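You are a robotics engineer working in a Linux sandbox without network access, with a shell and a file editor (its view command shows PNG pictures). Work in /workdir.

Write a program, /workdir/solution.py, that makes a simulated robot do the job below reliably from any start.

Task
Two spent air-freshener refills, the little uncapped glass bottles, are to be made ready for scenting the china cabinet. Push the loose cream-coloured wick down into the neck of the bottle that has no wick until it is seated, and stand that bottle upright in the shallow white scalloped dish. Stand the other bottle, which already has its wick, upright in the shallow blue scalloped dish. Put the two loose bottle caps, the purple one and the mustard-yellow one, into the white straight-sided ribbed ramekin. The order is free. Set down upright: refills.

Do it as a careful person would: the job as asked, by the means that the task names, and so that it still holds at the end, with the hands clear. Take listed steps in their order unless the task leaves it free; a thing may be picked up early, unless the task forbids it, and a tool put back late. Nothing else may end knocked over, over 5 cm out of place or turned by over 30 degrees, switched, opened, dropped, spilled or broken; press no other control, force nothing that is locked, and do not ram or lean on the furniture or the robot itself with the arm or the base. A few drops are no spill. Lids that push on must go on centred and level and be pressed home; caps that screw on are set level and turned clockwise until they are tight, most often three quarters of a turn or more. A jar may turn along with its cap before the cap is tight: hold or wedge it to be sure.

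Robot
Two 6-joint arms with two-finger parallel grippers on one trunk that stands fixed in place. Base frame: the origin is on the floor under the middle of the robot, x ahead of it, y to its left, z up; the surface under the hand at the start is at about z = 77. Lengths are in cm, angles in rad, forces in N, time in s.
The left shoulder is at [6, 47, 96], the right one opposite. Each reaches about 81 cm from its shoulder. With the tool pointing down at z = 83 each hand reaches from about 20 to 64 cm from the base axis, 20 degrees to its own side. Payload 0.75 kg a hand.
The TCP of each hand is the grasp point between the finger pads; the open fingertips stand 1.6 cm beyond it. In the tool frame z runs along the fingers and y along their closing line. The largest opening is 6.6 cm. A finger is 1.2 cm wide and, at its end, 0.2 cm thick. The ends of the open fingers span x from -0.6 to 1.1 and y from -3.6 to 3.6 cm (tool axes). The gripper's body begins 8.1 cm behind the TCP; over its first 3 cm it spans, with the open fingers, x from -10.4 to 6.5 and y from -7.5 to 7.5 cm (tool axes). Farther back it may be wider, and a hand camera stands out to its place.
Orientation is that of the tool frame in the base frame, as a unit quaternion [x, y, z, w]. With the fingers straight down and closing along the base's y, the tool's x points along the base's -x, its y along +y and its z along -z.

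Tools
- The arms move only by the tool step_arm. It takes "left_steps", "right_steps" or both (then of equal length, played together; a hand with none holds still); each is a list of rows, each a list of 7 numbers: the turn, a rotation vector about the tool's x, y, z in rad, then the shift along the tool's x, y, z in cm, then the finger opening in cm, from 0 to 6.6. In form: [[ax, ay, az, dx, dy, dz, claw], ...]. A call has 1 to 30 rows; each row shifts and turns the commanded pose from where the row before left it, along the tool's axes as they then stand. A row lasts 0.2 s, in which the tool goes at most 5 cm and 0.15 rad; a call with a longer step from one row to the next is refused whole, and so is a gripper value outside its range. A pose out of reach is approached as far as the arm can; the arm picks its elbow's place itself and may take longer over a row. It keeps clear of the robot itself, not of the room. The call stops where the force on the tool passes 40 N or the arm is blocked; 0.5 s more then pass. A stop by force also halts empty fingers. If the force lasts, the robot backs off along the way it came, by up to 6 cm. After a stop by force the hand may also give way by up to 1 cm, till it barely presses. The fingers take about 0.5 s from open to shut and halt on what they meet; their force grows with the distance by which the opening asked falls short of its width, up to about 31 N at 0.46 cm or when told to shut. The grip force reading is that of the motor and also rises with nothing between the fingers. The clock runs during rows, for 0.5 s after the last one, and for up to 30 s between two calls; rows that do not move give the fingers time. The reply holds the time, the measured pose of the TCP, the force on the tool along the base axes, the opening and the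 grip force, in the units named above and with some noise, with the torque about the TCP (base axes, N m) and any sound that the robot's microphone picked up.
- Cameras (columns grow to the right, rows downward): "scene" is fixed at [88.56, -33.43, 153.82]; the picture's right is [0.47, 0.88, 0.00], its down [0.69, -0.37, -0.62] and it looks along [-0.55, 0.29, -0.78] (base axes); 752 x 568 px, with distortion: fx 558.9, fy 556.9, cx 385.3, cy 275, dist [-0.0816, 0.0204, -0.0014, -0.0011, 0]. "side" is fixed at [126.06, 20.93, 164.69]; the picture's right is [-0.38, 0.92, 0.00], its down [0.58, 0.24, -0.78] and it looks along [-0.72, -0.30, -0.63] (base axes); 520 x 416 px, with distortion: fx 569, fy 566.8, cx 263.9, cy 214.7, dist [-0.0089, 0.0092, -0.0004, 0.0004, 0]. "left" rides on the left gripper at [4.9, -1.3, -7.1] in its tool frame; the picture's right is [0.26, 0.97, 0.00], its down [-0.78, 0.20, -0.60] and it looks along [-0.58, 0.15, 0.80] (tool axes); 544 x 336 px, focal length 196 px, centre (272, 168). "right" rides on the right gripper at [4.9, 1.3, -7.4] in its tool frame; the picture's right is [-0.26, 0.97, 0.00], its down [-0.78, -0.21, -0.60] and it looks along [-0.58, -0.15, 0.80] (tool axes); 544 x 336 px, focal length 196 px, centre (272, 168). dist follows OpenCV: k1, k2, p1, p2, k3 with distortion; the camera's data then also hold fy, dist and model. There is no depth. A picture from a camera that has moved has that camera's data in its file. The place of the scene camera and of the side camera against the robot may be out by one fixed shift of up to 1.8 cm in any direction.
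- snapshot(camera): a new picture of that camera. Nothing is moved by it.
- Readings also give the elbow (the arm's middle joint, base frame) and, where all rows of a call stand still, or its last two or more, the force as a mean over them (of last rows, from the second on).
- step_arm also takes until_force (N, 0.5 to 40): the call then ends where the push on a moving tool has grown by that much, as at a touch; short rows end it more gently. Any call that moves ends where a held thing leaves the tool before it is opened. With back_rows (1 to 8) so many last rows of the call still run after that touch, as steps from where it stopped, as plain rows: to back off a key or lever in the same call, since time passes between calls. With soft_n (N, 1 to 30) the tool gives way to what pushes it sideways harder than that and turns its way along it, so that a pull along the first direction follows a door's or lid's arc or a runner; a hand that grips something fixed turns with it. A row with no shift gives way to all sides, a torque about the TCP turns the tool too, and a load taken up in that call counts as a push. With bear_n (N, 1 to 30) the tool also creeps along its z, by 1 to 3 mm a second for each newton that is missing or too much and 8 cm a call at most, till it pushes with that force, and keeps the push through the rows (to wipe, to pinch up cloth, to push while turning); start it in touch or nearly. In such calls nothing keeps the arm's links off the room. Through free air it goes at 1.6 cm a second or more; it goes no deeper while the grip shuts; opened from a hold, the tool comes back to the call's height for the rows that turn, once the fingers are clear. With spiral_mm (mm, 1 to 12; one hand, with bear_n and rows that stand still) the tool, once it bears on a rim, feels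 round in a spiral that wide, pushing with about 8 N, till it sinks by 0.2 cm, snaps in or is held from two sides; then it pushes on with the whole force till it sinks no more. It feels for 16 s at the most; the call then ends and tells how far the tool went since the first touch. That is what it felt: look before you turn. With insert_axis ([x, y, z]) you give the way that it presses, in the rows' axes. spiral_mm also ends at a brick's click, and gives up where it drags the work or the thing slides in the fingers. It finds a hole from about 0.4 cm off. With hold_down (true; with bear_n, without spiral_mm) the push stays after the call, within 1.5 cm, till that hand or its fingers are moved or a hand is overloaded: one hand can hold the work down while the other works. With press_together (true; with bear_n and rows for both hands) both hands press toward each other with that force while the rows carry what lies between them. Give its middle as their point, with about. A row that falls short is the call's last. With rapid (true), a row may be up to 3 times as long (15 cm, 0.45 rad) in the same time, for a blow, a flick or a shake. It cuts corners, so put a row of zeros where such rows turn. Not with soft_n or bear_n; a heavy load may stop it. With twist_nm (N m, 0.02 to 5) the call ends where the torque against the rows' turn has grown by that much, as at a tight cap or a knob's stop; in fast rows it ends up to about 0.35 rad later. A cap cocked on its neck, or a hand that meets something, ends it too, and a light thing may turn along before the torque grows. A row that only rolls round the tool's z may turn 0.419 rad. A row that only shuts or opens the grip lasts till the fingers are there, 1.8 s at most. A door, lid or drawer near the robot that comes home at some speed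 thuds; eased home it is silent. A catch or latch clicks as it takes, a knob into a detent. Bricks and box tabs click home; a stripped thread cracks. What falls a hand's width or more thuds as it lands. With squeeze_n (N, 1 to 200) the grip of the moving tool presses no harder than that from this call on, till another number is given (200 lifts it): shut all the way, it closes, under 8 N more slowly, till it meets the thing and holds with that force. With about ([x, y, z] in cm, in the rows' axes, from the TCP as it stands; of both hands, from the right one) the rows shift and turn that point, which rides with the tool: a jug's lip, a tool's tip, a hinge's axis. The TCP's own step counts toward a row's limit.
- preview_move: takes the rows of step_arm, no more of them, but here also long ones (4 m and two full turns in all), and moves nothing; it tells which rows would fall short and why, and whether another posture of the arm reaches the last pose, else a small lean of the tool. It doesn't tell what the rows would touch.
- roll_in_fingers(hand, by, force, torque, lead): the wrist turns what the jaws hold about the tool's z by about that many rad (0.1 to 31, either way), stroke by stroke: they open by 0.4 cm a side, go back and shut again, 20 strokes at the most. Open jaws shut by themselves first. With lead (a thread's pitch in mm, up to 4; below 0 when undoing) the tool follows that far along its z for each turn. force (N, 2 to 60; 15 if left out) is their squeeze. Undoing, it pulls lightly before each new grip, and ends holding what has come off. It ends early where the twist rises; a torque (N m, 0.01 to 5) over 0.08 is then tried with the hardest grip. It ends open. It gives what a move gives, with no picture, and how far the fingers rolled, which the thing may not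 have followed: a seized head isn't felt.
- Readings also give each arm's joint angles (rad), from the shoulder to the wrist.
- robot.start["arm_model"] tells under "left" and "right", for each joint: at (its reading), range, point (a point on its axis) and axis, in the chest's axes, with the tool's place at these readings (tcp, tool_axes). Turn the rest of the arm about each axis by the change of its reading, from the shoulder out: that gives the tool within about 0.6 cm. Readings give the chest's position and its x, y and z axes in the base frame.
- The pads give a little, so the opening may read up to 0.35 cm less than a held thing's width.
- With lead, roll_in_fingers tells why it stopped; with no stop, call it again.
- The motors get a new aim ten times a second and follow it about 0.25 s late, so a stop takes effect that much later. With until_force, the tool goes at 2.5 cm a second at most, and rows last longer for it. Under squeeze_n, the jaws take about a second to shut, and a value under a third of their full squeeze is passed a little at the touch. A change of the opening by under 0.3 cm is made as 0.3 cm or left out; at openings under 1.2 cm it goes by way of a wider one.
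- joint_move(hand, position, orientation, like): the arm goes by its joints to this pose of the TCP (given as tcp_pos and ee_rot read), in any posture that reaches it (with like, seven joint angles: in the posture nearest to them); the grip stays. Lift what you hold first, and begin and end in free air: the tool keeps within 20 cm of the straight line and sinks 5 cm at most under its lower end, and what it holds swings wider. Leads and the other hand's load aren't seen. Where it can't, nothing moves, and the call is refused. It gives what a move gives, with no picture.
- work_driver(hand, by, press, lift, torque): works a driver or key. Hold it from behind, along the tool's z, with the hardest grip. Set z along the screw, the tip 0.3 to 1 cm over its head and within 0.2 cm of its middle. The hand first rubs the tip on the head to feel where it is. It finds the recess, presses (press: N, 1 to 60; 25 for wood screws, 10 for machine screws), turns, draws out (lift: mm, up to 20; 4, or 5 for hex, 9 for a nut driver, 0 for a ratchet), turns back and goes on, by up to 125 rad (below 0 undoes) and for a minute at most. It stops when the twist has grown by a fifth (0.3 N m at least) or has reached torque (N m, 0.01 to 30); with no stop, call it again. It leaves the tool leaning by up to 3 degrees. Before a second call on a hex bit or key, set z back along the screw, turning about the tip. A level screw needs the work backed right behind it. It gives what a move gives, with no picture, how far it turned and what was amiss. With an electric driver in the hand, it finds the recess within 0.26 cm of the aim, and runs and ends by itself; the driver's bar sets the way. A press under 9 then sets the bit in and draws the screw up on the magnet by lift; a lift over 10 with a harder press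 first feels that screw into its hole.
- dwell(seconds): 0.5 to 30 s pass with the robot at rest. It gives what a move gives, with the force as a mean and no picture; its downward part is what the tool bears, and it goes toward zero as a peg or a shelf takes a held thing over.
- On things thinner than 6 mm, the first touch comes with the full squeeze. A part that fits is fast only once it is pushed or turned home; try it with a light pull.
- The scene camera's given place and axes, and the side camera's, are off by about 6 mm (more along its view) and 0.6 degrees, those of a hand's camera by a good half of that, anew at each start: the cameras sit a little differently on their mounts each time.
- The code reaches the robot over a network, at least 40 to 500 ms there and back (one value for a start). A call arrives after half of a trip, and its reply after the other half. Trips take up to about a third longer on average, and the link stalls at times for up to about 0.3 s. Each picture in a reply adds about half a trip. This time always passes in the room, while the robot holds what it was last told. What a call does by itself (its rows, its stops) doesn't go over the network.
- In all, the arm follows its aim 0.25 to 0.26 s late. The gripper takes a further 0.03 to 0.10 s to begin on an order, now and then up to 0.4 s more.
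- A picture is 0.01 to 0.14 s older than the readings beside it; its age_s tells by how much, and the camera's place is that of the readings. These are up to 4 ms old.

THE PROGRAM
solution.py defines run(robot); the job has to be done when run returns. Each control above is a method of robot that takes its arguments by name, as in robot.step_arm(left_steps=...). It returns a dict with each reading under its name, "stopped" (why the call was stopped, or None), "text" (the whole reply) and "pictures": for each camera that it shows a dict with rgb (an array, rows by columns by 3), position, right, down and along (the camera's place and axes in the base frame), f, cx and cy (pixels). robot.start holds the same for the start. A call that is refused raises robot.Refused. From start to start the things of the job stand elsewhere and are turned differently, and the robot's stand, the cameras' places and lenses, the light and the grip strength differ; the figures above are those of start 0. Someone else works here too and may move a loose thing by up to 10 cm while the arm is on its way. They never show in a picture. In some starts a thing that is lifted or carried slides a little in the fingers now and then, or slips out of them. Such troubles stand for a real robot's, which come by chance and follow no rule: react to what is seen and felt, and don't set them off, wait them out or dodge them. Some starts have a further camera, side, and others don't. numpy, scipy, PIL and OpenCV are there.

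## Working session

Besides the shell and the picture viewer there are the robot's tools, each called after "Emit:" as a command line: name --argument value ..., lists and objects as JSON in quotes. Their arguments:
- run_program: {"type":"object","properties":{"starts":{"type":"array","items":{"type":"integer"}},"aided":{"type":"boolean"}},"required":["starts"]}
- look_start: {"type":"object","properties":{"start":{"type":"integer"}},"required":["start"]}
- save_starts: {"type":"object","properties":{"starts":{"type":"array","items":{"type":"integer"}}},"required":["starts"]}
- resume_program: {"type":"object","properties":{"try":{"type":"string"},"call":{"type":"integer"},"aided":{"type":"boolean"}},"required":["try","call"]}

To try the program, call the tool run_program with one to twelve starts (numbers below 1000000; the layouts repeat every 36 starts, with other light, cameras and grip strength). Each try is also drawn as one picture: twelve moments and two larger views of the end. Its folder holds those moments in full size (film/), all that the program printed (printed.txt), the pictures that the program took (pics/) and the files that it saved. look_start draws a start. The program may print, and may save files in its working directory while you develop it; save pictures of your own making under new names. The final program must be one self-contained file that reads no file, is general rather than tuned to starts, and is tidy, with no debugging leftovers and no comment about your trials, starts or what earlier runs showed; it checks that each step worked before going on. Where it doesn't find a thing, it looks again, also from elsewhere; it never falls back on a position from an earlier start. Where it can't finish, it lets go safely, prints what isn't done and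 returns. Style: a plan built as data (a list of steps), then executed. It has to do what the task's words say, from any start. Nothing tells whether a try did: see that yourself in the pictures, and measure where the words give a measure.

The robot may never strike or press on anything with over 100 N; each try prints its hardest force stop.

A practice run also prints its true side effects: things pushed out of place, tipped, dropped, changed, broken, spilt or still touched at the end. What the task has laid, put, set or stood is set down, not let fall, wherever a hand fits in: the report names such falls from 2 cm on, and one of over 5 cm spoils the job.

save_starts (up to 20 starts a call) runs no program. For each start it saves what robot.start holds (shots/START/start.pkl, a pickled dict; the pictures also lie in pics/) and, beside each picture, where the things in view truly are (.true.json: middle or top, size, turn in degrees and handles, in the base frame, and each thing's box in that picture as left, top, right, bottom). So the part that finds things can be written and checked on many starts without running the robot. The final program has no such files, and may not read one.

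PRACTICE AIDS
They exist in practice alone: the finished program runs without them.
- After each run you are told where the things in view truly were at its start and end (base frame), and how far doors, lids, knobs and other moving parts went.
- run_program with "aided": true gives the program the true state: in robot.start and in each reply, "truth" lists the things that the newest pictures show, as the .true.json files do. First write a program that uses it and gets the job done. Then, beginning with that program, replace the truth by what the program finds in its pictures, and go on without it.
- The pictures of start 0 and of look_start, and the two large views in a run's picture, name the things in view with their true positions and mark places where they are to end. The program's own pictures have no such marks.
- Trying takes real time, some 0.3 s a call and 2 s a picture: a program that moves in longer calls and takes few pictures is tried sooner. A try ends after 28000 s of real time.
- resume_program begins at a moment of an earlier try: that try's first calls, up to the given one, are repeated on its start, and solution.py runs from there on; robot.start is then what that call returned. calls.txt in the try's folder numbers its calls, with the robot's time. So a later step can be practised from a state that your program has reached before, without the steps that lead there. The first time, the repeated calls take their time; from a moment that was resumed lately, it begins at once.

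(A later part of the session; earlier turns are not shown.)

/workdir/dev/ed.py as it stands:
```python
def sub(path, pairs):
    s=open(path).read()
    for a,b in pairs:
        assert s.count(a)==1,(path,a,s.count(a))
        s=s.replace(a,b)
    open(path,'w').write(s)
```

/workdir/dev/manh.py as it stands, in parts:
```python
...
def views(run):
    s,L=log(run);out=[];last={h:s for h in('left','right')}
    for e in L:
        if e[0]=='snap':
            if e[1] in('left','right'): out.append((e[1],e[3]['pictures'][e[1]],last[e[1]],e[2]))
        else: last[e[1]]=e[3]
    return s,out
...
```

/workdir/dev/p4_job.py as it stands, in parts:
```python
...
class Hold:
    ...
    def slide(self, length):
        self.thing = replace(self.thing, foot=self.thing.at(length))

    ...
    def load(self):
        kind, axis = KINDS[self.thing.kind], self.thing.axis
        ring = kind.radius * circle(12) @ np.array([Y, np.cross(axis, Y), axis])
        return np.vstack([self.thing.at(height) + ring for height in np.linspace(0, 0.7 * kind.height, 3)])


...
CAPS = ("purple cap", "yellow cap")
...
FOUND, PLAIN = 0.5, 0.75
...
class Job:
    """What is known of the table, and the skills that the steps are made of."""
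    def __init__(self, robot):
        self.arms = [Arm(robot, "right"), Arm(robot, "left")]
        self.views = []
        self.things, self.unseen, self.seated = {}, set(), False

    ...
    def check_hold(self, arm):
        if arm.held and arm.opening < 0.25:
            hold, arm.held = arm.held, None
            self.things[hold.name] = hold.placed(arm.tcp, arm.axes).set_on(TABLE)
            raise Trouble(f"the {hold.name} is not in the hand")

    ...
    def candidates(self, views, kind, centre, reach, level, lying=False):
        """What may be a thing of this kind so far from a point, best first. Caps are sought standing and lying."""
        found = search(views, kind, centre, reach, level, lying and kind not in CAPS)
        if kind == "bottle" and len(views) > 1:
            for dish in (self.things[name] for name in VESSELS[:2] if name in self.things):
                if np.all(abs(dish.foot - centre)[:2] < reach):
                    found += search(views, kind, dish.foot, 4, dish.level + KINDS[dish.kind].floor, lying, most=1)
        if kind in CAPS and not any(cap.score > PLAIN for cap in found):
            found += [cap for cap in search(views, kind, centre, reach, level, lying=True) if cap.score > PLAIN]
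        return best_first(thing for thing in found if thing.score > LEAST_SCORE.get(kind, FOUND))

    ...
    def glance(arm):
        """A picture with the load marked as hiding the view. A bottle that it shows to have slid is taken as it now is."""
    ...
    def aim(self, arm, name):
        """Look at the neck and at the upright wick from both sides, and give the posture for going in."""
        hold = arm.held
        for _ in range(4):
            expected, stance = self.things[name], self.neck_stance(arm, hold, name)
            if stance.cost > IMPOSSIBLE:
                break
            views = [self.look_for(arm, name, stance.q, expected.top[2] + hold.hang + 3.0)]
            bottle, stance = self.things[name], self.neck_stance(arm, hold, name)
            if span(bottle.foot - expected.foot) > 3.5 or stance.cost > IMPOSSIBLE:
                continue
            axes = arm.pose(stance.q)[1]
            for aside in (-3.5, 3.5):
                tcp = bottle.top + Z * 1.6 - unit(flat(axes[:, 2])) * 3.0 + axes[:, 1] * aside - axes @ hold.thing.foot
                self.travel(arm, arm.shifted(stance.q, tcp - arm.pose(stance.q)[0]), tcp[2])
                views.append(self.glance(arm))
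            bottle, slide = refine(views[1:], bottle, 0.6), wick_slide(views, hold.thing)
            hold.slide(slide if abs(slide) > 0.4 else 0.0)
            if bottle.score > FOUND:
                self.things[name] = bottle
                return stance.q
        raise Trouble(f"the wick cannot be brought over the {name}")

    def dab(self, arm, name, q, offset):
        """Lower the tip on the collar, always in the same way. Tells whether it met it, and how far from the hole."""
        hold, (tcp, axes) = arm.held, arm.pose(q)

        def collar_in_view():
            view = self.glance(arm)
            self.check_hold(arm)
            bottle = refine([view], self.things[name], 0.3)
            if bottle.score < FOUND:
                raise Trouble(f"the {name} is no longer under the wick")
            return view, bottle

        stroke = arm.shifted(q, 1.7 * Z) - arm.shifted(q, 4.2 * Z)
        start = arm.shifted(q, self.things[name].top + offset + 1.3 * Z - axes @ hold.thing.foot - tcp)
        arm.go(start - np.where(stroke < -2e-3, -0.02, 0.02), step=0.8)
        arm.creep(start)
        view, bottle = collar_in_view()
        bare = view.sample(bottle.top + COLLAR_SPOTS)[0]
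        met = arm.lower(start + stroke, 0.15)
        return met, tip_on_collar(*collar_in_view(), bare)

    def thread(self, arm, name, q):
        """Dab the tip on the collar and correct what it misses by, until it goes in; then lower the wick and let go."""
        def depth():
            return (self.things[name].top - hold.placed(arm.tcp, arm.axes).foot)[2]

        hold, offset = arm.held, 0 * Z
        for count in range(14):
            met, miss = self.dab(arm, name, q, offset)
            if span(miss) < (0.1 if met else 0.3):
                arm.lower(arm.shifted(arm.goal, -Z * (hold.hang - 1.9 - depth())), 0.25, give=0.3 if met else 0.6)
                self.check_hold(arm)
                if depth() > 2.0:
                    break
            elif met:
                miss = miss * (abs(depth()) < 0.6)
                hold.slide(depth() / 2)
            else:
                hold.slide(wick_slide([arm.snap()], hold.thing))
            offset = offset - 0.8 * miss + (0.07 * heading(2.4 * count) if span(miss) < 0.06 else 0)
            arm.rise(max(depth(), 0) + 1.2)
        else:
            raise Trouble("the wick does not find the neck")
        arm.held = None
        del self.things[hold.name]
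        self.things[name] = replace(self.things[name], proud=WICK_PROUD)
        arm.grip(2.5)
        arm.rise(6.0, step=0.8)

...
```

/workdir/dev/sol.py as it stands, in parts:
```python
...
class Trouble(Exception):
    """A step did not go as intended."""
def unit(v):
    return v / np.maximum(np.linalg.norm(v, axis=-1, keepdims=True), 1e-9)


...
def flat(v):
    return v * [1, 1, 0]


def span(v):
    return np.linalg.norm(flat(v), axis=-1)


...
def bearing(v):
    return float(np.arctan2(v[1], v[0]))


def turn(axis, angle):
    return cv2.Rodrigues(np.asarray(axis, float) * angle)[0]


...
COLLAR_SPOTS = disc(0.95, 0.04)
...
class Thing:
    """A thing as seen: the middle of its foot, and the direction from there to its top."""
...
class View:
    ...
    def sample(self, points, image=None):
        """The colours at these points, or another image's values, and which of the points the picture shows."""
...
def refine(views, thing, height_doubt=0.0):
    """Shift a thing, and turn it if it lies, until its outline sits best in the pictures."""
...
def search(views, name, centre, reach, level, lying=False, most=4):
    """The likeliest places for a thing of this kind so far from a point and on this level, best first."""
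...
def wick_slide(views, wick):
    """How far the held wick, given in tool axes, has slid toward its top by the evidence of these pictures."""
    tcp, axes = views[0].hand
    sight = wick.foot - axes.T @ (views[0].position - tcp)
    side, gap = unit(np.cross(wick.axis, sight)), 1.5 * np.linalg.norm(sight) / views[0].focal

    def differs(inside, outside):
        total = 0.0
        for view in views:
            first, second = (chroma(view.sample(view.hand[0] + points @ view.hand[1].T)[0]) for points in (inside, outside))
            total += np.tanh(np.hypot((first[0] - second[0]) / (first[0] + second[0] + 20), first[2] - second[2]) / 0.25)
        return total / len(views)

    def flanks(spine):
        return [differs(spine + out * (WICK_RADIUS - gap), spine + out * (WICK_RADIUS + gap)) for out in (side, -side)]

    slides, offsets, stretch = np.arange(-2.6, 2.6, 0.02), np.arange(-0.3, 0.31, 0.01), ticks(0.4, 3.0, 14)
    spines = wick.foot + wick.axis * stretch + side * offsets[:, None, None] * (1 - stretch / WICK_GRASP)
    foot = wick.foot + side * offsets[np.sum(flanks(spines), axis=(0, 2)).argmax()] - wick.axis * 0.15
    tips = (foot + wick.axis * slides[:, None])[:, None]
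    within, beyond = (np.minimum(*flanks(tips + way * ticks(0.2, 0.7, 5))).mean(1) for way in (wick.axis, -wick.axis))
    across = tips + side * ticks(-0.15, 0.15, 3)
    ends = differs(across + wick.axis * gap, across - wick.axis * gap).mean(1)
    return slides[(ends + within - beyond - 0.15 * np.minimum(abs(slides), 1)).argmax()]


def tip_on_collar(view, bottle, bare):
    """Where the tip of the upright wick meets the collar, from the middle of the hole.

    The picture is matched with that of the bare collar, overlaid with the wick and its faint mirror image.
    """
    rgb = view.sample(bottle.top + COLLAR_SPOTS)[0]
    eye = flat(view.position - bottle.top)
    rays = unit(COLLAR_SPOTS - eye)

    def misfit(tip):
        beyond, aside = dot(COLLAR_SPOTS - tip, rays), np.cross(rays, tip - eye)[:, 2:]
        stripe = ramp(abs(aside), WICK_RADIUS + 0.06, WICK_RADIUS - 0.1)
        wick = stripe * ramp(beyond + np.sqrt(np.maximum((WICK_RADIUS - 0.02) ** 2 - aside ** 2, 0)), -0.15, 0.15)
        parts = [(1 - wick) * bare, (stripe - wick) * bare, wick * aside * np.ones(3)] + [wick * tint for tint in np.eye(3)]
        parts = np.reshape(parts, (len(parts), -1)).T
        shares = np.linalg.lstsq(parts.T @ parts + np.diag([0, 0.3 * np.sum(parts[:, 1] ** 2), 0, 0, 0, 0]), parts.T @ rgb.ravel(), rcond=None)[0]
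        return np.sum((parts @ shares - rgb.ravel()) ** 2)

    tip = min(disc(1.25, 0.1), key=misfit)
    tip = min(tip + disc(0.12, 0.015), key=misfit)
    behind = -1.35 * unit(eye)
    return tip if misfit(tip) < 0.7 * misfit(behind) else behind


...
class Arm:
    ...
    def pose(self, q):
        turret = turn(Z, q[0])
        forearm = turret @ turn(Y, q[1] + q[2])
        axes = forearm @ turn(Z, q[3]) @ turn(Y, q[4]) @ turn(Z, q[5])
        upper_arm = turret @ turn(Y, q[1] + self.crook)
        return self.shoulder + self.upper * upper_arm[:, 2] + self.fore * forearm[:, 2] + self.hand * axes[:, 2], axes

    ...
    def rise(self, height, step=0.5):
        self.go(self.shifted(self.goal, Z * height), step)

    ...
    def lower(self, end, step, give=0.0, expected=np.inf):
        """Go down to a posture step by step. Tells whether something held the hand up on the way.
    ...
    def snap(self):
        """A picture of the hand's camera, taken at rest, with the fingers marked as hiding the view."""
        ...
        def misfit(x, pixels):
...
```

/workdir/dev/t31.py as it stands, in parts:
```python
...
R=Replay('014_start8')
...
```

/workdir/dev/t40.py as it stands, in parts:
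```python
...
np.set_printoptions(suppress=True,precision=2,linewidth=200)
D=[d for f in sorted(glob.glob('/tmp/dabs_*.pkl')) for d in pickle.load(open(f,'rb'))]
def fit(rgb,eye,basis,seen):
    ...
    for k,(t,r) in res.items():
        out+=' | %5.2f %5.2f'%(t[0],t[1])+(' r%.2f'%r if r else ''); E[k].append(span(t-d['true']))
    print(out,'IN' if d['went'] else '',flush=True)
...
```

```bash
cd /workdir/dev; ls /tmp/dabs_*.pkl | wc -l; cat > t41.py <<'EOF'
"""compare ways of reading the miss: hybrid"""
from sol import *
import pickle,glob,sys
np.set_printoptions(suppress=True,precision=2,linewidth=200)
src=open('t40.py').read(); exec(src[src.index('def fit'):src.index('E={')])
D=[d for f in sorted(glob.glob('/tmp/dabs_*.pkl')) for d in pickle.load(open(f,'rb'))]
E={k:[] for k in 'old aim hyb two'.split()}; W={k:[] for k in E}; N={k:[] for k in E}
for d in D:
    b0=Thing('bottle',d['foot'],Z); v=d['view']; b=refine([v],b0,0.3); rgb,seen=v.sample(b.top+COLLAR_SPOTS); eye=flat(v.position-b.top)
    T=[]
    for a in d['aim']:
        ba=refine([a],b0,0.3); R=turn(Z,bearing(a.position-ba.top)-bearing(eye)); s,sn=a.sample(ba.top+COLLAR_SPOTS@R.T); T.append((ba.score,s,sn.mean()))
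    best=max(T,key=lambda t:t[0]+t[2])
    bb=refine([d['bare']],b0,0.3); bare,bs=d['bare'].sample(bb.top+COLLAR_SPOTS)
    whole=bs.mean()>0.97 and bb.score>0.6
    res=dict(old=(d['old'],0),aim=fit(rgb,eye,[best[1]],seen),hyb=fit(rgb,eye,[bare if whole else best[1]],seen),two=fit(rgb,eye,[bare,best[1]] if whole else [best[1]],seen))
    out='%s %4d %s z%5.2f t%.0f sc%.2f seen %.2f bare %.2f/%.2f true %s'%(d['run'].ljust(11),d['call'],'M' if d['met'] else '-',d['z'],d['tilt'],b.score,seen.mean(),bb.score,bs.mean(),d['true'][:2])
    for k,(t,r) in res.items():
        out+=' | %5.2f %5.2f'%(t[0],t[1]); E[k].append(span(t-d['true'])); (W if d['went'] else N)[k].append((span(t),d['met']))
    print(out,'IN' if d['went'] else '',flush=True)
for k,e in E.items():
    e=np.array(e); print(k,np.median(e),np.percentile(e,90),(e>0.4).sum(),len(e),'went met',np.sort([s for s,m in W[k] if m]),'went free',np.sort([s for s,m in W[k] if not m]))
EOF
cat p1_vision.py p2_arm.py p3_plan.py p4_job.py > sol.py; time python t41.py
```

```text
35
013_start33  101 M z-0.22 t1 sc0.82 seen 1.00 bare 0.98/1.00 true [0.  0.3] | -0.02  0.37 | -0.14  0.31 | -0.05  0.37 | -0.05  0.37 
013_start33  121 M z-0.01 t1 sc0.84 seen 1.00 bare 0.98/1.00 true [0.  0.1] |  0.03  0.20 | -0.00  0.17 |  0.04  0.20 |  0.04  0.20 
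013_start33  132 M z 1.30 t1 sc0.98 seen 1.00 bare 0.98/1.00 true [-0.1  0. ] |  1.11  0.77 |  1.11  0.77 |  1.11  0.77 |  1.11  0.77 
013_start33  156 - z-0.94 t1 sc0.78 seen 1.00 bare 0.98/1.00 true [-0.9 -0.4] | -0.18 -0.06 | -0.36  0.05 | -0.35  0.05 | -0.35  0.05 
013_start33  185 - z-0.70 t2 sc0.94 seen 1.00 bare 0.98/1.00 true [-0.6 -0.1] |  0.47  0.70 |  0.54  0.78 |  0.51  0.75 |  0.52  0.77 
013_start33  208 M z 0.15 t1 sc0.69 seen 1.00 bare 0.97/1.00 true [-0.8 -0.7] | -1.02 -0.82 | -0.81 -0.59 | -0.76 -0.56 | -0.81 -0.59 
013_start33  230 M z 0.01 t1 sc0.75 seen 1.00 bare 0.98/1.00 true [-0.1  0.3] | -0.26  0.30 | -0.12  0.25 | -0.09  0.27 | -0.16  0.21 
013_start33  252 M z-0.01 t2 sc0.85 seen 1.00 bare 0.98/1.00 true [0.2 0.2] |  0.13  0.21 | -0.04  0.09 |  0.15  0.24 |  0.20  0.27 
013_start33  276 - z-0.81 t2 sc0.75 seen 1.00 bare 0.98/1.00 true [0.1 0.2] | -0.02  0.11 |  0.01  0.12 | -0.02  0.09 |  0.05  0.15 IN
013_start5   141 M z-0.20 t1 sc0.85 seen 1.00 bare 0.98/1.00 true [-0.1 -0.1] | -0.02 -0.08 | -0.02 -0.12 | -0.10 -0.06 | -0.02 -0.12 IN
014_start13  330 M z-0.10 t0 sc0.79 seen 1.00 bare 0.98/1.00 true [-0.1  0.3] | -0.02  0.24 |  0.01  0.22 | -0.00  0.22 | -0.00  0.22 
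014_start13  348 M z-0.04 t0 sc0.79 seen 1.00 bare 0.98/1.00 true [-0.1  0. ] | -0.08  0.04 |  0.07 -0.03 | -0.05  0.04 | -0.05  0.04 IN
014_start15  323 M z-0.25 t0 sc0.73 seen 1.00 bare 0.97/1.00 true [-0.1  0.4] | -0.16  0.49 | -0.16  0.49 | -0.16  0.48 | -0.15  0.48 
014_start15  341 M z-0.10 t0 sc0.84 seen 1.00 bare 0.97/1.00 true [ 0.  -0.1] |  0.03 -0.29 |  0.06 -0.29 |  0.06 -0.29 |  0.06 -0.30 
014_start15  359 M z-0.09 t0 sc0.80 seen 1.00 bare 0.97/1.00 true [-0.1  0.2] |  0.06  0.11 |  0.21  0.01 |  0.06  0.11 |  0.20  0.01 
014_start15  376 M z-0.02 t1 sc0.76 seen 1.00 bare 0.97/1.00 true [-0.2  0.2] | -0.14  0.13 |  0.07 -0.03 | -0.14  0.13 |  0.07 -0.03 
014_start15  393 M z-0.01 t0 sc0.82 seen 1.00 bare 0.98/1.00 true [-0.1 -0.1] | -0.09 -0.20 | -0.06 -0.22 | -0.09 -0.19 | -0.05 -0.23 
014_start15  410 M z-0.02 t1 sc0.82 seen 1.00 bare 0.97/1.00 true [0.  0.2] |  0.13  0.11 |  0.28 -0.00 |  0.15  0.08 |  0.25  0.01 
014_start15  427 M z-0.01 t0 sc0.83 seen 1.00 bare 0.97/1.00 true [-0.1  0. ] | -0.15 -0.12 | -0.08 -0.13 | -0.12 -0.10 | -0.08 -0.13 
014_start15  444 M z-0.00 t1 sc0.79 seen 1.00 bare 0.97/1.00 true [0.  0.2] |  0.01  0.25 |  0.08  0.21 |  0.06  0.20 |  0.06  0.20 
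014_start15  461 M z 0.01 t0 sc0.85 seen 1.00 bare 0.97/1.00 true [-0.1 -0.1] |  0.08 -0.25 |  0.14 -0.28 |  0.10 -0.25 |  0.11 -0.26 
014_start15  478 M z-0.02 t1 sc0.79 seen 1.00 bare 0.97/1.00 true [-0.2  0.2] | -0.12  0.24 | -0.10  0.24 | -0.12  0.24 | -0.10  0.24 
014_start15  502 - z-1.42 t1 sc0.77 seen 1.00 bare 0.97/1.00 true [-0.1 -0.1] | -0.16 -0.03 | -0.07 -0.09 | -0.16 -0.03 | -0.02 -0.13 IN
014_start16  233 M z-0.38 t0 sc0.84 seen 1.00 bare 1.00/1.00 true [-0.2 -0.2] | -0.22 -0.17 | -0.19 -0.14 | -0.19 -0.14 | -0.19 -0.14 
014_start16  253 M z-0.20 t0 sc0.87 seen 1.00 bare 0.99/1.00 true [0. 0.] | -0.03  0.07 |  0.01  0.13 | -0.03  0.05 |  0.01  0.13 IN
014_start17  244 M z-0.33 t1 sc0.85 seen 1.00 bare 1.00/1.00 true [-0.1 -0.1] | -0.00  0.03 |  0.04  0.07 | -0.02 -0.00 |  0.05  0.10 IN
014_start18  237 M z-0.18 t1 sc0.87 seen 1.00 bare 0.99/1.00 true [0.  0.1] | -0.06  0.28 | -0.03  0.30 | -0.06  0.25 | -0.05  0.28 
014_start18  255 M z-0.09 t1 sc0.86 seen 1.00 bare 0.99/1.00 true [ 0.  -0.1] | -0.05  0.01 | -0.00  0.11 | -0.06  0.01 | -0.00  0.13 IN
014_start8   232 M z-0.31 t1 sc0.57 seen 1.00 bare 0.99/1.00 true [-0.3  0.3] | -0.28  0.27 | -0.26  0.27 | -0.23  0.25 | -0.26  0.27 
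014_start8   250 M z-0.14 t0 sc0.64 seen 1.00 bare 0.99/1.00 true [-0.1  0. ] |  0.10  0.02 | -0.01 -0.03 | -0.02 -0.03 | -0.01 -0.03 IN
018_start19  292 M z-0.26 t0 sc0.82 seen 1.00 bare 0.98/1.00 true [-0.1  0.2] | -0.01  0.17 |  0.17  0.04 |  0.01  0.14 |  0.12  0.07 
018_start19  310 M z-0.13 t0 sc0.81 seen 1.00 bare 0.98/1.00 true [-0.1  0. ] |  0.04 -0.02 |  0.11 -0.06 |  0.04 -0.02 |  0.10 -0.05 IN
018_start22  342 M z-0.26 t0 sc0.78 seen 1.00 bare 0.99/1.00 true [-0.2  0.1] | -0.21  0.10 | -0.19  0.08 | -0.21  0.10 | -0.19  0.08 
018_start22  361 M z-0.41 t0 sc0.83 seen 1.00 bare 0.99/1.00 true [-0.1 -0.1] | -0.08 -0.05 | -0.06 -0.06 | -0.10 -0.05 | -0.05 -0.06 IN
018_start23  506 M z-0.34 t0 sc0.68 seen 1.00 bare 0.98/1.00 true [-0.4  0.1] | -1.22  0.51 | -1.19  0.48 | -1.24  0.51 | -1.22  0.50 
018_start23  525 M z-0.17 t0 sc0.87 seen 1.00 bare 0.98/1.00 true [ 0.5 -0.2] |  0.44 -0.16 |  0.47 -0.15 |  0.48 -0.16 |  0.48 -0.16 
018_start23  543 M z-0.09 t1 sc0.84 seen 1.00 bare 0.98/1.00 true [ 0.2 -0.1] |  0.37 -0.15 |  0.35 -0.12 |  0.34 -0.12 |  0.34 -0.12 
018_start23  560 M z-0.04 t1 sc0.81 seen 1.00 bare 0.98/1.00 true [0. 0.] | -0.11  0.07 |  0.08 -0.00 | -0.06  0.05 |  0.06  0.01 
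018_start23  584 - z-1.55 t1 sc0.76 seen 1.00 bare 0.98/1.00 true [-0.1 -0.1] | -0.18 -0.02 | -0.15 -0.03 | -0.18 -0.02 | -0.15 -0.03 IN
018_start24  336 M z-0.24 t1 sc0.83 seen 1.00 bare 0.99/1.00 true [-0.2  0.1] | -0.14  0.20 | -0.03  0.12 | -0.08  0.15 | -0.06  0.14 
018_start24  354 M z-0.09 t1 sc0.83 seen 1.00 bare 0.99/1.00 true [-0.2  0. ] | -0.12 -0.02 | -0.12 -0.05 | -0.13 -0.03 | -0.13 -0.03 
018_start24  372 M z-0.42 t1 sc0.82 seen 1.00 bare 0.99/1.00 true [-0.1  0. ] | -0.06  0.02 | -0.02 -0.02 | -0.07  0.02 | -0.04 -0.00 IN
018_start26  240 - z-1.23 t1 sc0.79 seen 1.00 bare 0.99/1.00 true [-0.1  0. ] | -0.08 -0.01 |  0.01  0.16 | -0.09 -0.02 |  0.01  0.18 IN
018_start27  373 M z-0.27 t1 sc0.72 seen 1.00 bare 0.93/1.00 true [-0.3  0. ] | -0.19  0.10 | -0.16  0.11 | -0.17  0.10 | -0.16  0.11 
018_start27  398 - z-1.47 t0 sc0.59 seen 1.00 bare 0.84/1.00 true [-0.2  0. ] | -0.09 -0.00 | -0.06  0.01 | -0.09 -0.00 | -0.09 -0.00 IN
018_start28  234 M z-0.23 t0 sc0.85 seen 1.00 bare 0.99/1.00 true [-0.1  0. ] | -0.16  0.08 | -0.13  0.07 | -0.09  0.16 | -0.05  0.27 
018_start28  258 - z-1.30 t0 sc0.73 seen 1.00 bare 0.99/1.00 true [0. 0.] | -0.03 -0.03 |  0.02  0.18 | -0.06 -0.02 |  0.02  0.18 IN
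019_start21  234 M z-0.64 t1 sc0.47 seen 1.00 bare 0.65/1.00 true [-0.1  0.1] | -0.38  0.20 |  0.06  0.02 | -0.06  0.05 |  0.06  0.02 
019_start21  251 M z-0.33 t1 sc0.47 seen 1.00 bare 0.62/1.00 true [-0.1  0. ] | -0.38  0.18 |  0.06  0.02 | -0.02  0.04 |  0.06  0.01 
019_start21  400 - z-1.31 t1 sc0.69 seen 1.00 bare 0.66/1.00 true [0. 0.] | -0.19 -0.06 | -0.12 -0.06 | -0.18 -0.05 | -0.10 -0.06 IN
019_start23  481 M z-0.29 t0 sc0.65 seen 1.00 bare 0.98/1.00 true [-0.4  0.1] | -1.25  0.48 | -1.12  0.41 | -1.25  0.48 | -1.12  0.41 
019_start23  499 M z-0.17 t1 sc0.87 seen 1.00 bare 0.98/1.00 true [ 0.6 -0.2] |  0.36 -0.19 |  0.42 -0.20 |  0.36 -0.18 |  0.42 -0.20 
019_start23  517 M z-0.07 t1 sc0.84 seen 1.00 bare 0.98/1.00 true [0.3 0. ] |  0.36 -0.09 |  0.35 -0.08 |  0.35 -0.08 |  0.35 -0.08 
019_start23  534 M z-0.05 t1 sc0.81 seen 1.00 bare 0.98/1.00 true [0. 0.] | -0.13  0.07 |  0.01 -0.02 | -0.13  0.05 |  0.11 -0.06 
019_start23  558 - z-1.45 t1 sc0.79 seen 1.00 bare 0.98/1.00 true [-0.1 -0.1] | -0.21 -0.02 | -0.19 -0.06 | -0.22 -0.03 | -0.08 -0.10 IN
019_start24  327 M z-0.26 t0 sc0.75 seen 1.00 bare 0.98/1.00 true [0.  0.1] | -0.15  0.07 |  0.06  0.19 |  0.06  0.18 | -0.04  0.09 
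019_start24  352 - z-1.39 t0 sc0.72 seen 1.00 bare 0.99/1.00 true [-0.1 -0.1] | -0.16 -0.15 | -0.16 -0.08 | -0.16 -0.09 | -0.16 -0.09 IN
019_start29  343 - z-1.36 t1 sc0.68 seen 1.00 bare 1.00/1.00 true [-0.1  0.1] | -0.06 -0.02 | -0.06  0.04 | -0.09 -0.01 | -0.09 -0.01 IN
019_start30  234 M z-0.28 t0 sc0.82 seen 1.00 bare 0.99/1.00 true [-0.2  0.2] | -0.25  0.18 | -0.23  0.20 | -0.23  0.20 | -0.23  0.20 
019_start30  252 M z-0.31 t0 sc0.82 seen 1.00 bare 0.99/1.00 true [0. 0.] | -0.05 -0.00 | -0.02  0.10 | -0.08 -0.04 | -0.02  0.10 IN
019_start31  332 M z-0.21 t1 sc0.82 seen 1.00 bare 0.98/1.00 true [0.1 0.4] |  0.14  0.42 |  0.17  0.41 |  0.17  0.41 |  0.17  0.41 
019_start31  351 M z-0.12 t1 sc0.82 seen 1.00 bare 0.98/1.00 true [-0.1  0. ] | -0.08 -0.05 |  0.01 -0.09 | -0.07 -0.06 |  0.01 -0.09 IN
019_start32  327 M z-0.27 t0 sc0.83 seen 1.00 bare 1.00/0.98 true [-0.1  0.1] | -0.20  0.13 | -0.18  0.18 | -0.20  0.13 | -0.18  0.18 
019_start32  346 M z-0.43 t1 sc0.83 seen 1.00 bare 0.99/1.00 true [-0.1 -0.1] | -0.06 -0.03 |  0.02  0.16 | -0.06 -0.02 | -0.02  0.07 IN
019_start34  278 M z-0.15 t0 sc0.79 seen 1.00 bare 0.99/1.00 true [0.  0.3] | -0.11  0.27 | -0.02  0.20 | -0.02  0.20 | -0.02  0.20 
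019_start34  302 - z-1.30 t1 sc0.77 seen 1.00 bare 0.99/1.00 true [-0.1  0. ] | -0.16  0.04 | -0.15  0.02 | -0.18  0.04 | -0.12  0.01 IN
019_start35  332 - z-1.36 t1 sc0.63 seen 1.00 bare 0.99/1.00 true [0. 0.] | -0.28 -0.18 | -0.19 -0.05 | -0.19 -0.05 | -0.19 -0.05 
019_start35  345 M z 1.17 t0 sc0.88 seen 1.00 bare 0.87/1.00 true [0.3 0.2] |  0.65 -0.35 |  0.31  0.28 |  0.64 -0.36 |  0.65 -0.33 
019_start35  359 M z 0.61 t0 sc0.87 seen 1.00 bare 1.00/1.00 true [0.2 0.2] |  0.18  0.30 | -0.05  0.05 |  0.17  0.27 |  0.17  0.27 
019_start35  375 M z 0.30 t0 sc0.87 seen 1.00 bare 1.00/1.00 true [0.1 0.2] |  0.12  0.28 |  0.11  0.28 |  0.11  0.26 | -0.00  0.14 
019_start35  391 M z 0.15 t0 sc0.88 seen 1.00 bare 1.00/1.00 true [ 0.1 -0.1] |  0.08  0.01 |  0.11  0.04 |  0.08 -0.00 |  0.07 -0.02 IN
020_start29  598 M z-0.29 t0 sc0.70 seen 1.00 bare 0.98/1.00 true [-0.3  0.1] | -0.36  0.09 | -0.36  0.08 | -0.36  0.09 | -0.38  0.10 
020_start29  622 - z-1.41 t1 sc0.75 seen 1.00 bare 0.97/1.00 true [0. 0.] | -0.16  0.07 | -0.16  0.04 | -0.18  0.05 | -0.13  0.02 IN
020_start30  475 M z-0.12 t0 sc0.84 seen 1.00 bare 0.99/1.00 true [-0.1  0.1] | -0.15  0.12 | -0.15  0.11 | -0.13  0.14 | -0.12  0.18 
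020_start30  499 - z-1.22 t0 sc0.75 seen 1.00 bare 0.99/1.00 true [0. 0.] | -0.09 -0.14 | -0.08 -0.02 | -0.09 -0.05 | -0.08 -0.02 IN
020_start31  633 M z-0.28 t0 sc0.76 seen 1.00 bare 0.97/1.00 true [0.  0.2] | -0.05  0.21 | -0.08  0.05 | -0.02  0.26 | -0.02  0.26 
020_start31  657 - z-1.22 t0 sc0.75 seen 1.00 bare 0.96/1.00 true [-0.1 -0.1] | -0.02 -0.03 | -0.02  0.10 | -0.06 -0.05 | -0.00  0.16 IN
020_start32  510 M z-0.35 t1 sc0.82 seen 1.00 bare 1.00/0.93 true [-0.1  0.1] | -1.12  0.74 | -0.00  0.02 | -0.00  0.02 | -0.00  0.02 
020_start32  528 M z-0.14 t1 sc0.88 seen 1.00 bare 0.84/0.42 true [ 0.7 -0.5] | -0.57  0.74 |  0.23 -0.36 |  0.23 -0.36 |  0.23 -0.36 
020_start32  663 M z-0.34 t1 sc0.74 seen 1.00 bare 1.00/0.93 true [-0.1  0.3] | -0.70  0.57 | -0.17  0.31 | -0.17  0.31 | -0.17  0.31 
020_start32  681 M z-0.17 t1 sc0.87 seen 1.00 bare 0.99/0.62 true [ 0.4 -0.2] | -0.42  0.68 |  0.45 -0.13 |  0.45 -0.13 |  0.45 -0.13 
020_start32  699 M z-0.10 t1 sc0.91 seen 1.00 bare 0.63/0.36 true [ 0.8 -0.7] | -0.56  0.72 |  0.65 -0.66 |  0.65 -0.66 |  0.65 -0.66 
020_start32  834 M z-0.36 t0 sc0.83 seen 1.00 bare 1.00/0.92 true [-0.1  0.1] | -1.15  0.65 |  0.01  0.08 |  0.01  0.08 |  0.01  0.08 
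020_start32  853 M z-0.17 t0 sc0.88 seen 1.00 bare 0.97/0.44 true [ 0.8 -0.3] | -0.54  0.72 |  0.25 -0.25 |  0.25 -0.25 |  0.25 -0.25 
020_start32  987 M z-0.28 t0 sc0.81 seen 1.00 bare 1.00/0.89 true [0.  0.3] | -0.59  0.54 | -0.06  0.24 | -0.06  0.24 | -0.06  0.24 
020_start32 1005 M z-0.14 t0 sc0.87 seen 1.00 bare 1.00/0.75 true [ 0.4 -0.1] | -0.20  0.17 |  0.39 -0.12 |  0.39 -0.12 |  0.39 -0.12 
020_start32 1022 M z-0.06 t0 sc0.86 seen 1.00 bare 0.99/0.62 true [ 0.5 -0.2] | -0.50  0.72 |  0.01 -0.13 |  0.01 -0.13 |  0.01 -0.13 
020_start32 1158 M z-0.32 t1 sc0.77 seen 1.00 bare 1.00/0.99 true [-0.1  0.3] | -0.15  0.30 | -0.11  0.28 | -0.12  0.28 | -0.12  0.28 
020_start32 1182 - z-1.44 t1 sc0.81 seen 1.00 bare 1.00/0.88 true [0. 0.] | -1.05  0.78 | -0.13 -0.03 | -0.13 -0.03 | -0.13 -0.03 
020_start32 1195 M z 1.27 t0 sc0.98 seen 1.00 bare 0.97/1.00 true [ 1.  -0.5] |  1.27 -0.45 |  1.27 -0.45 |  1.27 -0.45 |  1.27 -0.45 
020_start32 1208 M z 0.65 t0 sc0.96 seen 1.00 bare 0.99/0.95 true [ 0.9 -0.6] | -0.58  0.90 |  0.55 -0.59 |  0.55 -0.59 |  0.55 -0.59 
020_start32 1223 M z 0.34 t1 sc0.95 seen 1.00 bare 0.99/0.66 true [ 0.9 -0.5] | -0.52  0.72 |  0.54 -0.55 |  0.54 -0.55 |  0.54 -0.55 
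020_start34  670 M z-0.20 t1 sc0.78 seen 1.00 bare 0.99/1.00 true [-0.1  0.5] | -0.05  0.52 |  0.01  0.50 | -0.01  0.50 | -0.01  0.50 
020_start34  688 M z-0.12 t1 sc0.85 seen 1.00 bare 0.99/1.00 true [0.  0.1] |  0.04  0.05 |  0.11  0.04 |  0.07  0.05 |  0.11  0.04 IN
020_start35  494 M z-0.15 t1 sc0.88 seen 1.00 bare 1.00/1.00 true [ 0.2 -0.1] |  0.15  0.01 |  0.17  0.05 |  0.14  0.01 |  0.15  0.02 
020_start35  512 M z-0.08 t1 sc0.86 seen 1.00 bare 1.00/1.00 true [ 0.  -0.1] |  0.05 -0.00 |  0.11  0.06 |  0.05 -0.00 |  0.05 -0.00 IN
old 0.11872474881642502 1.2034947270898089 19 96 went met [0.03 0.04 0.05 0.05 0.05 0.06 0.06 0.07 0.08 0.08 0.08 0.09 0.09 0.09 0.1 ] went free [0.04 0.04 0.06 0.08 0.09 0.11 0.16 0.16 0.17 0.17 0.18 0.2  0.21 0.22]
aim 0.13189201423957786 0.3602100082565477 8 96 went met [0.03 0.04 0.07 0.07 0.09 0.1  0.1  0.11 0.12 0.12 0.12 0.12 0.13 0.13 0.16] went free [0.06 0.07 0.08 0.1  0.12 0.12 0.14 0.15 0.15 0.16 0.17 0.18 0.18 0.2 ]
hyb 0.10307764064044203 0.35922222642975477 9 96 went met [0.02 0.04 0.04 0.05 0.06 0.06 0.07 0.07 0.08 0.08 0.08 0.09 0.1  0.12 0.12] went free [0.07 0.08 0.09 0.09 0.1  0.1  0.11 0.17 0.18 0.18 0.18 0.19 0.19 0.22]
two 0.115523721976103 0.36129897768213304 9 96 went met [0.04 0.04 0.05 0.06 0.07 0.07 0.08 0.1  0.1  0.11 0.11 0.12 0.12 0.13 0.13] went free [0.08 0.09 0.1  0.12 0.13 0.13 0.14 0.14 0.15 0.16 0.16 0.18 0.18 0.18]
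real	2m7.391s
user	1m42.685s
sys	0m21.785s
```

```bash
cd /workdir/dev; for f in p1_vision p2_arm p3_plan p4_job; do cp $f.py $f.bak4; done; cat > e50.py <<'EOF'
from ed import sub
sub('p1_vision.py',[
('''def tip_on_collar(view, bottle, bare):
    """Where the tip of the upright wick meets the collar, from the middle of the hole.

    The picture is matched with that of the bare collar, overlaid with the wick and its faint mirror image.
    """
    rgb = view.sample(bottle.top + COLLAR_SPOTS)[0]
    eye = flat(view.position - bottle.top)
''','''def collar_face(view, bottle):
    """The colours at the collar's spots, laid out with their x toward the camera, and which of them are seen."""
    return view.sample(bottle.top + COLLAR_SPOTS @ turn(Z, bearing(view.position - bottle.top)).T)


def tip_on_collar(view, bottle, bare):
    """Where the tip of the upright wick meets the collar, from the middle of the hole.

    The collar's face is matched with the bare one, overlaid with the wick and its faint mirror image.
    """
    rgb = collar_face(view, bottle)[0]
    eye = X * span(view.position - bottle.top)
'''),
('''    behind = -1.35 * unit(eye)
    return tip if misfit(tip) < 0.7 * misfit(behind) else behind''','''    behind = -1.35 * X
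    return turn(Z, bearing(view.position - bottle.top)) @ (tip if misfit(tip) < 0.7 * misfit(behind) else behind)'''),
])
sub('p4_job.py',[
('''        self.views = []
''','''        self.views, self.bare_collar = [], None
'''),
('''        """What may be a thing of this kind so far from a point, best first. Caps are sought standing and lying."""
        found = search(views, kind, centre, reach, level, lying and kind not in CAPS)
''','''        """What may be a thing of this kind so far from a point, best first. A cap may plainly be the other way up."""
        found = search(views, kind, centre, reach, level, lying)
'''),
('''search(views, kind, centre, reach, level, lying=True) if cap.score > PLAIN]''','''search(views, kind, centre, reach, level, not lying) if cap.score > PLAIN]'''),
('''                self.things[name] = bottle
                return stance.q
''','''                self.things[name], self.bare_collar = bottle, None
                for view in views[1:]:
                    self.study_collar(view, name)
                return stance.q
'''),
('''    def dab(self, arm, name, q, offset):
        """Lower the tip on the collar, always in the same way. Tells whether it met it, and how far from the hole."""
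        hold, (tcp, axes) = arm.held, arm.pose(q)

        def collar_in_view():
            view = self.glance(arm)
            self.check_hold(arm)
            bottle = refine([view], self.things[name], 0.3)
            if bottle.score < FOUND:
                raise Trouble(f"the {name} is no longer under the wick")
            return view, bottle

''','''    def study_collar(self, view, name):
        """Keep how the bare collar looks, unless this picture shows it badly and an earlier one has shown it."""
        bottle = refine([view], self.things[name], 0.3)
        face, seen = collar_face(view, bottle)
        if self.bare_collar is None or (seen.mean() > 0.97 and bottle.score > 0.6):
            self.bare_collar = face

    def dab(self, arm, name, q, offset):
        """Lower the tip on the collar, always in the same way. Tells whether it met it, and how far from the hole."""
        hold, (tcp, axes) = arm.held, arm.pose(q)
'''),
('''        view, bottle = collar_in_view()
        bare = view.sample(bottle.top + COLLAR_SPOTS)[0]
        met = arm.lower(start + stroke, 0.15)
        return met, tip_on_collar(*collar_in_view(), bare)
''','''        self.study_collar(arm.snap(), name)
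        met = arm.lower(start + stroke, 0.15)
        view = self.glance(arm)
        self.check_hold(arm)
        bottle = refine([view], self.things[name], 0.3)
        if bottle.score < FOUND - 0.1:
            raise Trouble(f"the {name} is no longer under the wick")
        return met, tip_on_collar(view, bottle, self.bare_collar)
'''),
('''            if span(miss) < (0.1 if met else 0.3):''','''            if span(miss) < (0.12 if met else 0.3):'''),
('''            offset = offset - 0.8 * miss + (0.07''','''            offset = offset - 0.8 * unit(miss) * min(span(miss), 0.8) + (0.07'''),
])
EOF
python e50.py && cat p1_vision.py p2_arm.py p3_plan.py p4_job.py > sol.py && cat > t42.py <<'EOF'
from sol import *
import pickle,glob
np.set_printoptions(suppress=True,precision=2,linewidth=200)
D=[d for f in sorted(glob.glob('/tmp/dabs_*.pkl')) for d in pickle.load(open(f,'rb'))]
class J: pass
E=[]; last=None
for d in D[::2]:
    j=J(); j.things={'b':Thing('bottle',d['foot'],Z)}; j.bare_collar=None
    for v in d['aim']+[d['bare']]: Job.study_collar(j,v,'b')
    t=tip_on_collar(d['view'],refine([d['view']],j.things['b'],0.3),j.bare_collar); E.append(span(t-d['true']))
    if E[-1]>0.3: print(d['run'],d['call'],t,d['true'],d['z'])
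E=np.array(E); print(np.median(E),np.percentile(E,90),(E>0.4).sum(),len(E))
EOF
python t42.py; ./nv.sh 019_start35 2>/dev/null | grep -n -A14 'dab' | cut -c1-260 | sed -n 1,50p
```

```text
013_start33 132 [1.11 0.77 0.  ] [-0.1  0.   8.4] 1.3
013_start33 185 [0.49 0.76 0.  ] [-0.6 -0.1  7.7] -0.7
018_start23 506 [-1.17  0.47  0.  ] [-0.4  0.1  7.1] -0.34
019_start23 481 [-1.18  0.43  0.  ] [-0.4  0.1  7. ] -0.29
020_start32 528 [ 0.26 -0.36  0.  ] [ 0.7 -0.5  7. ] -0.14
020_start32 1022 [ 0.   -0.13  0.  ] [ 0.5 -0.2  7. ] -0.06
020_start32 1208 [ 1.28 -0.43  0.  ] [ 0.9 -0.6  7.1] 0.65
0.10506795026114851 0.47427183117796634 7 48
76:332 dab  -> False [-0.28 -0.18  0.  ] MISS -0.31 0.12 offset 0.00 0.00 model -0.00 0.20 z -1.36 bottle [ 49.72 -38.27  77.19] true wick [49.4, -39.1, 86.0] t1 bottle [49.4, -39.1, 80.1] t1
77-334 wick_slide  -> 1.44 
78-343 lower True r 44 left 2.42 xy [0.06 0.1 ] Fz 12.1 short 2 15 29 44
79:345 dab  -> True [ 0.65 -0.35  0.  ] MISS 0.10 -0.73 offset 0.25 -0.10 model 0.39 -0.10 z 1.17 bottle [ 49.72 -38.27  77.19] true wick [49.8, -38.9, 87.1] t0 bottle [49.5, -39.1, 80.1] t0
80-357 lower True r 44 left 1.85 xy [0.01 0.1 ] Fz 10.0 short -3 -8 -6 -9 5 20 35
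81:359 dab  -> True [0.18 0.3  0.  ] MISS 0.34 0.03 offset 0.26 -0.03 model 0.36 0.01 z 0.61 bottle [ 49.72 -38.27  77.19] true wick [49.7, -38.9, 87.1] t0 bottle [49.5, -39.1, 80.1] t1
82-373 lower True r 44 left 1.53 xy [-0.04  0.14] Fz 9.1 short 4 -2 -3 7 3 -4 2 17 33
83:375 dab  -> True [0.12 0.28 0.  ] MISS 0.29 0.06 offset 0.20 -0.07 model 0.33 0.03 z 0.30 bottle [ 49.72 -38.27  77.19] true wick [49.6, -38.9, 87.1] t0 bottle [49.5, -39.1, 80.1] t0
84-389 lower True r 44 left 1.37 xy [-0.02  0.09] Fz 7.9 short -7 -13 -17 -14 -20 -13 -7 4 18
85:391 dab  -> True [0.08 0.01 0.  ] MISS 0.05 -0.06 offset -0.03 -0.12 model 0.06 -0.09 z 0.15 bottle [ 49.72 -38.27  77.19] true wick [49.6, -39.2, 87.1] t0 bottle [49.5, -39.1, 80.0] t0
86-402 lower False r 44 left 0.01 xy [-0.17  0.17] Fz 6.0 short 40 -9 -4 -1 -1 -6 -14 -2 3 -7 1
87-403 grip 2.5 2.49 [ 48.84 -39.28  84.89] true wick [49.6, -39.2, 81.6] t2 bottle [49.5, -39.1, 80.0] t0
88-404 thread  true wick [49.6, -39.2, 81.6] t2 bottle [49.5, -39.1, 80.0] t0
89-407 notice  -> True bare bottle[ 49.65 -38.38  77.19] sc 0.99 proud
90-409 grip 0.0 0.00 [ 50.51 -38.24  89.64] true wick [49.6, -39.2, 81.6] t2 bottle [49.5, -39.1, 80.0] t0
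91-420 lower True r 45 left 1.50 xy [0.23 0.  ] Fz 8.6 short -1 -9 -12 -9 -8 -7 0 -9 -5 13 39
92-430 grip 6.6 6.58 [ 49.95 -38.14  91.02] true wick [49.5, -39.2, 81.4] t3 bottle [49.6, -39.1, 80.0] t0
93-430 press  -> False true wick [49.5, -39.2, 81.4] t3 bottle [49.6, -39.1, 80.0] t0
94-434 notice  -> True bare bottle[ 49.77 -38.52  77.19] sc 1.15 proud
95-444 lower False r 45 left 0.09 xy [0.09 0.1 ] Fz 5.4 short -4 8 4 -5 1 2 -2 -4 9
96-445 grip 0.0 4.06 [ 49.83 -38.51  80.6 ] true wick [49.5, -39.2, 81.4] t3 bottle [49.5, -39.1, 80.1] t0
97-446 grip 6.6 6.58 [ 49.77 -38.48  80.54] true wick [49.5, -39.2, 81.4] t3 bottle [49.5, -39.1, 80.0] t0
98-450 lower False r 45 left 0.01 xy [0.04 0.16] Fz 6.6 short -6 -5 1
99-451 grip 0.0 0.53 [ 49.78 -38.44  85.44] true wick [49.6, -39.1, 81.4] t1 bottle [49.5, -39.1, 80.0] t0
```

```bash
cd /workdir/dev; cat > e51.py <<'EOF'
from ed import sub
sub('p4_job.py',[
('''            if span(miss) < (0.12 if met else 0.3):
''','''            centred = span(miss) < (0.12 if met else 0.4)
            if centred:
'''),
('''            else:
                hold.slide(wick_slide([arm.snap()], hold.thing))
            offset''','''            offset'''),
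('''            arm.rise(max(depth(), 0) + 1.2)
''','''            arm.rise(max(depth(), 0) + 1.2)
            if not (met or centred):
                hold.slide(wick_slide([arm.snap()], hold.thing))
'''),
('''            bottle, slide = refine(views[1:], bottle, 0.6), wick_slide(views, hold.thing)
            hold.slide(slide if abs(slide) > 0.4 else 0.0)
''','''            bottle = refine(views[1:], bottle, 0.6)
            hold.slide(wick_slide(views, hold.thing))
'''),
])
sub('p1_vision.py',[
('''has slid toward its top by the evidence of these pictures."""''','''has slid toward its top, if these pictures plainly show it."""'''),
('''    return slides[(ends + within - beyond - 0.15 * np.minimum(abs(slides), 1)).argmax()]
''','''    slide = slides[(ends + within - beyond - 0.15 * np.minimum(abs(slides), 1)).argmax()]
    return slide if abs(slide) > 0.4 else 0.0
'''),
])
EOF
python e51.py; cat p1_vision.py p2_arm.py p3_plan.py p4_job.py > sol.py; ./build.sh p1_vision.py p2_arm.py p3_plan.py p4_job.py rec.py exp_lay2.py
```

```text
1929 ../solution.py
```

Emit:
run_program --starts '[30,31,32]' --aided true

```text
start 30: the program ran to its end; ended at 840 s after 566 calls; force stops 0; side effects: none; picture: runs/021_start30/film.png
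truly, at the start (base frame, cm): vanilla refill bottle middle [42.8, -24.8, 80.0], turned 62.0 degrees; white scent dish middle [55.4, -25.3, 78.0], turned 51.0 degrees; lavender refill bottle middle [41.0, -14.0, 80.0], turned -180.0 degrees; blue scent dish middle [30.9, -1.0, 78.0], turned 116.0 degrees; lavender refill cap middle [26.3, -17.5, 79.0], turned -177.0 degrees; ramekin middle [40.5, 12.5, 79.3], turned -84.0 degrees; vanilla refill cap middle [46.8, -36.6, 79.0], turned 42.0 degrees; lavender wick middle [41.0, -14.0, 81.5], turned -180.0 degrees; vanilla wick middle [34.0, -20.0, 77.3], turned -180.0 degrees; polish lid middle [65.0, -4.0, 80.3], turned -90.0 degrees; polishing sponge middle [63.5, 10.0, 78.6]; silver polish tub middle [65.0, -4.0, 78.8], turned -90.0 degrees; serving spoon middle [51.0, 37.0, 78.1], turned -92.0 degrees
truly, at the end (base frame, cm): vanilla refill bottle middle [55.8, -25.3, 80.4], turned 57.0 degrees; white scent dish middle [55.4, -25.3, 78.0], turned 51.0 degrees; lavender refill bottle middle [31.3, -0.9, 80.4], turned -160.0 degrees; blue scent dish middle [30.9, -1.0, 78.0], turned 116.0 degrees; lavender refill cap middle [42.3, 13.6, 79.8], turned 61.0 degrees; ramekin middle [41.0, 12.0, 79.3], turned -84.0 degrees; vanilla refill cap middle [40.4, 10.9, 79.8], turned 139.0 degrees; warmer switch middle [51.5, -58.1, 79.3], turned to -12.0 degrees (shut -12.0, open 12.0); serving spoon middle [51.0, 37.0, 78.1], turned -92.0 degrees; vanilla wick middle [55.8, -25.3, 81.9], turned -179.0 degrees; candle warmer middle [58.2, -58.0, 78.7], turned 180.0 degrees
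truly, parts that move: warmer switch turns from -12 (shut) to 12 (open) degrees: -12 at the start, -12 to -12 on the way, -12 at the end; lamp button slides from 0 (shut) to 4 (open) mm: -0 at the start, -0 to -0 on the way, -0 at the end
Done: the purple cap into the ramekin.
Done: the yellow cap into the ramekin.
Done: the wicked bottle into the blue dish.
Done: the wick into the bare bottle.
Done: the bare bottle into the white dish.

start 31: the program ran to its end; ended at 1211 s after 781 calls; force stops 0; side effects: none; picture: runs/021_start31/film.png
truly, at the start (base frame, cm): vanilla refill bottle middle [32.4, -30.7, 80.0], turned 24.0 degrees; white scent dish middle [66.2, -18.8, 78.0], turned 170.0 degrees; lavender refill bottle middle [41.0, -14.0, 80.0], turned -180.0 degrees; blue scent dish middle [27.6, 5.3, 78.0], turned 74.0 degrees; lavender refill cap middle [38.9, -6.1, 79.0], turned -43.0 degrees; ramekin middle [41.2, 12.3, 79.3], turned -109.0 degrees; vanilla refill cap middle [42.1, -28.5, 79.0], turned 27.0 degrees; lavender wick middle [41.0, -14.0, 81.5], turned -180.0 degrees; vanilla wick middle [34.0, -20.0, 77.3], turned -180.0 degrees; warmer switch middle [51.5, -58.1, 79.3], turned to -12.0 degrees (shut -12.0, open 12.0); polish lid middle [65.0, -4.0, 80.3], turned -90.0 degrees; polishing sponge middle [63.5, 10.0, 78.6]; silver polish tub middle [65.0, -4.0, 78.8], turned -90.0 degrees; candle warmer middle [58.2, -58.0, 78.7], turned 180.0 degrees
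truly, at the end (base frame, cm): vanilla refill bottle middle [66.6, -18.6, 80.4], turned -12.0 degrees; white scent dish middle [66.2, -18.8, 78.0], turned 170.0 degrees; lavender refill bottle middle [27.9, 5.4, 80.4], turned -154.0 degrees; blue scent dish middle [27.6, 5.3, 78.0], turned 74.0 degrees; lavender refill cap middle [42.3, 11.2, 79.8], turned -32.0 degrees; ramekin middle [41.3, 12.4, 79.3], turned -110.0 degrees; vanilla refill cap middle [41.7, 14.5, 79.8], turned 125.0 degrees; warmer switch middle [51.5, -58.1, 79.3], turned to -12.0 degrees (shut -12.0, open 12.0); serving spoon middle [51.0, 37.0, 78.1], turned -92.0 degrees; candle warmer middle [58.2, -58.0, 78.7], turned 180.0 degrees
truly, parts that move: warmer switch turns from -12 (shut) to 12 (open) degrees: -12 at the start, -12 to -12 on the way, -12 at the end; lamp button slides from 0 (shut) to 4 (open) mm: -0 at the start, -0 to -0 on the way, -0 at the end
Done: the purple cap into the ramekin.
Done: the yellow cap into the ramekin.
Done: the wicked bottle into the blue dish.
Done: the wick into the bare bottle.
Done: the bare bottle into the white dish.

start 32: the program ran to its end; ended at 1222 s after 736 calls; force stops 0; side effects: none; picture: runs/021_start32/film.png
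truly, at the start (base frame, cm): vanilla refill bottle middle [37.4, -29.7, 80.0], turned 128.0 degrees; white scent dish middle [69.3, -20.5, 78.0], turned 169.0 degrees; lavender refill bottle middle [46.0, -14.0, 80.0], turned 180.0 degrees; blue scent dish middle [40.3, 6.9, 78.0], turned -103.0 degrees; lavender refill cap middle [30.3, 1.9, 79.0], turned -47.0 degrees; ramekin middle [56.7, 6.1, 79.3], turned 52.0 degrees; vanilla refill cap middle [65.5, -32.4, 79.0], turned 113.0 degrees; lavender wick middle [46.0, -14.0, 81.5], turned 180.0 degrees; vanilla wick middle [39.0, -20.0, 77.3], turned 180.0 degrees
truly, at the end (base frame, cm): vanilla refill bottle middle [69.5, -20.3, 80.4], turned 59.0 degrees; white scent dish middle [69.3, -20.5, 78.0], turned 169.0 degrees; lavender refill bottle middle [40.5, 7.3, 80.4], turned -85.0 degrees; blue scent dish middle [40.3, 6.9, 78.0], turned -103.0 degrees; lavender refill cap middle [58.3, 5.4, 79.8], turned 25.0 degrees; ramekin middle [56.5, 6.5, 79.3], turned 49.0 degrees; vanilla refill cap middle [56.1, 7.3, 79.8], turned -100.0 degrees; warmer switch middle [56.5, -58.1, 79.3], turned to -12.0 degrees (shut -12.0, open 12.0); serving spoon middle [56.0, 37.0, 78.1], turned -92.0 degrees; candle warmer middle [63.2, -58.0, 78.7], turned 180.0 degrees
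truly, parts that move: warmer switch turns from -12 (shut) to 12 (open) degrees: -12 at the start, -12 to -12 on the way, -12 at the end
Trouble: the right hand cannot get at the bare bottle.
Done: the purple cap into the ramekin.
Done: the yellow cap into the ramekin.
Done: the wicked bottle into the blue dish.
Done: the wick into the bare bottle.
Done: the bare bottle into the white dish.
```

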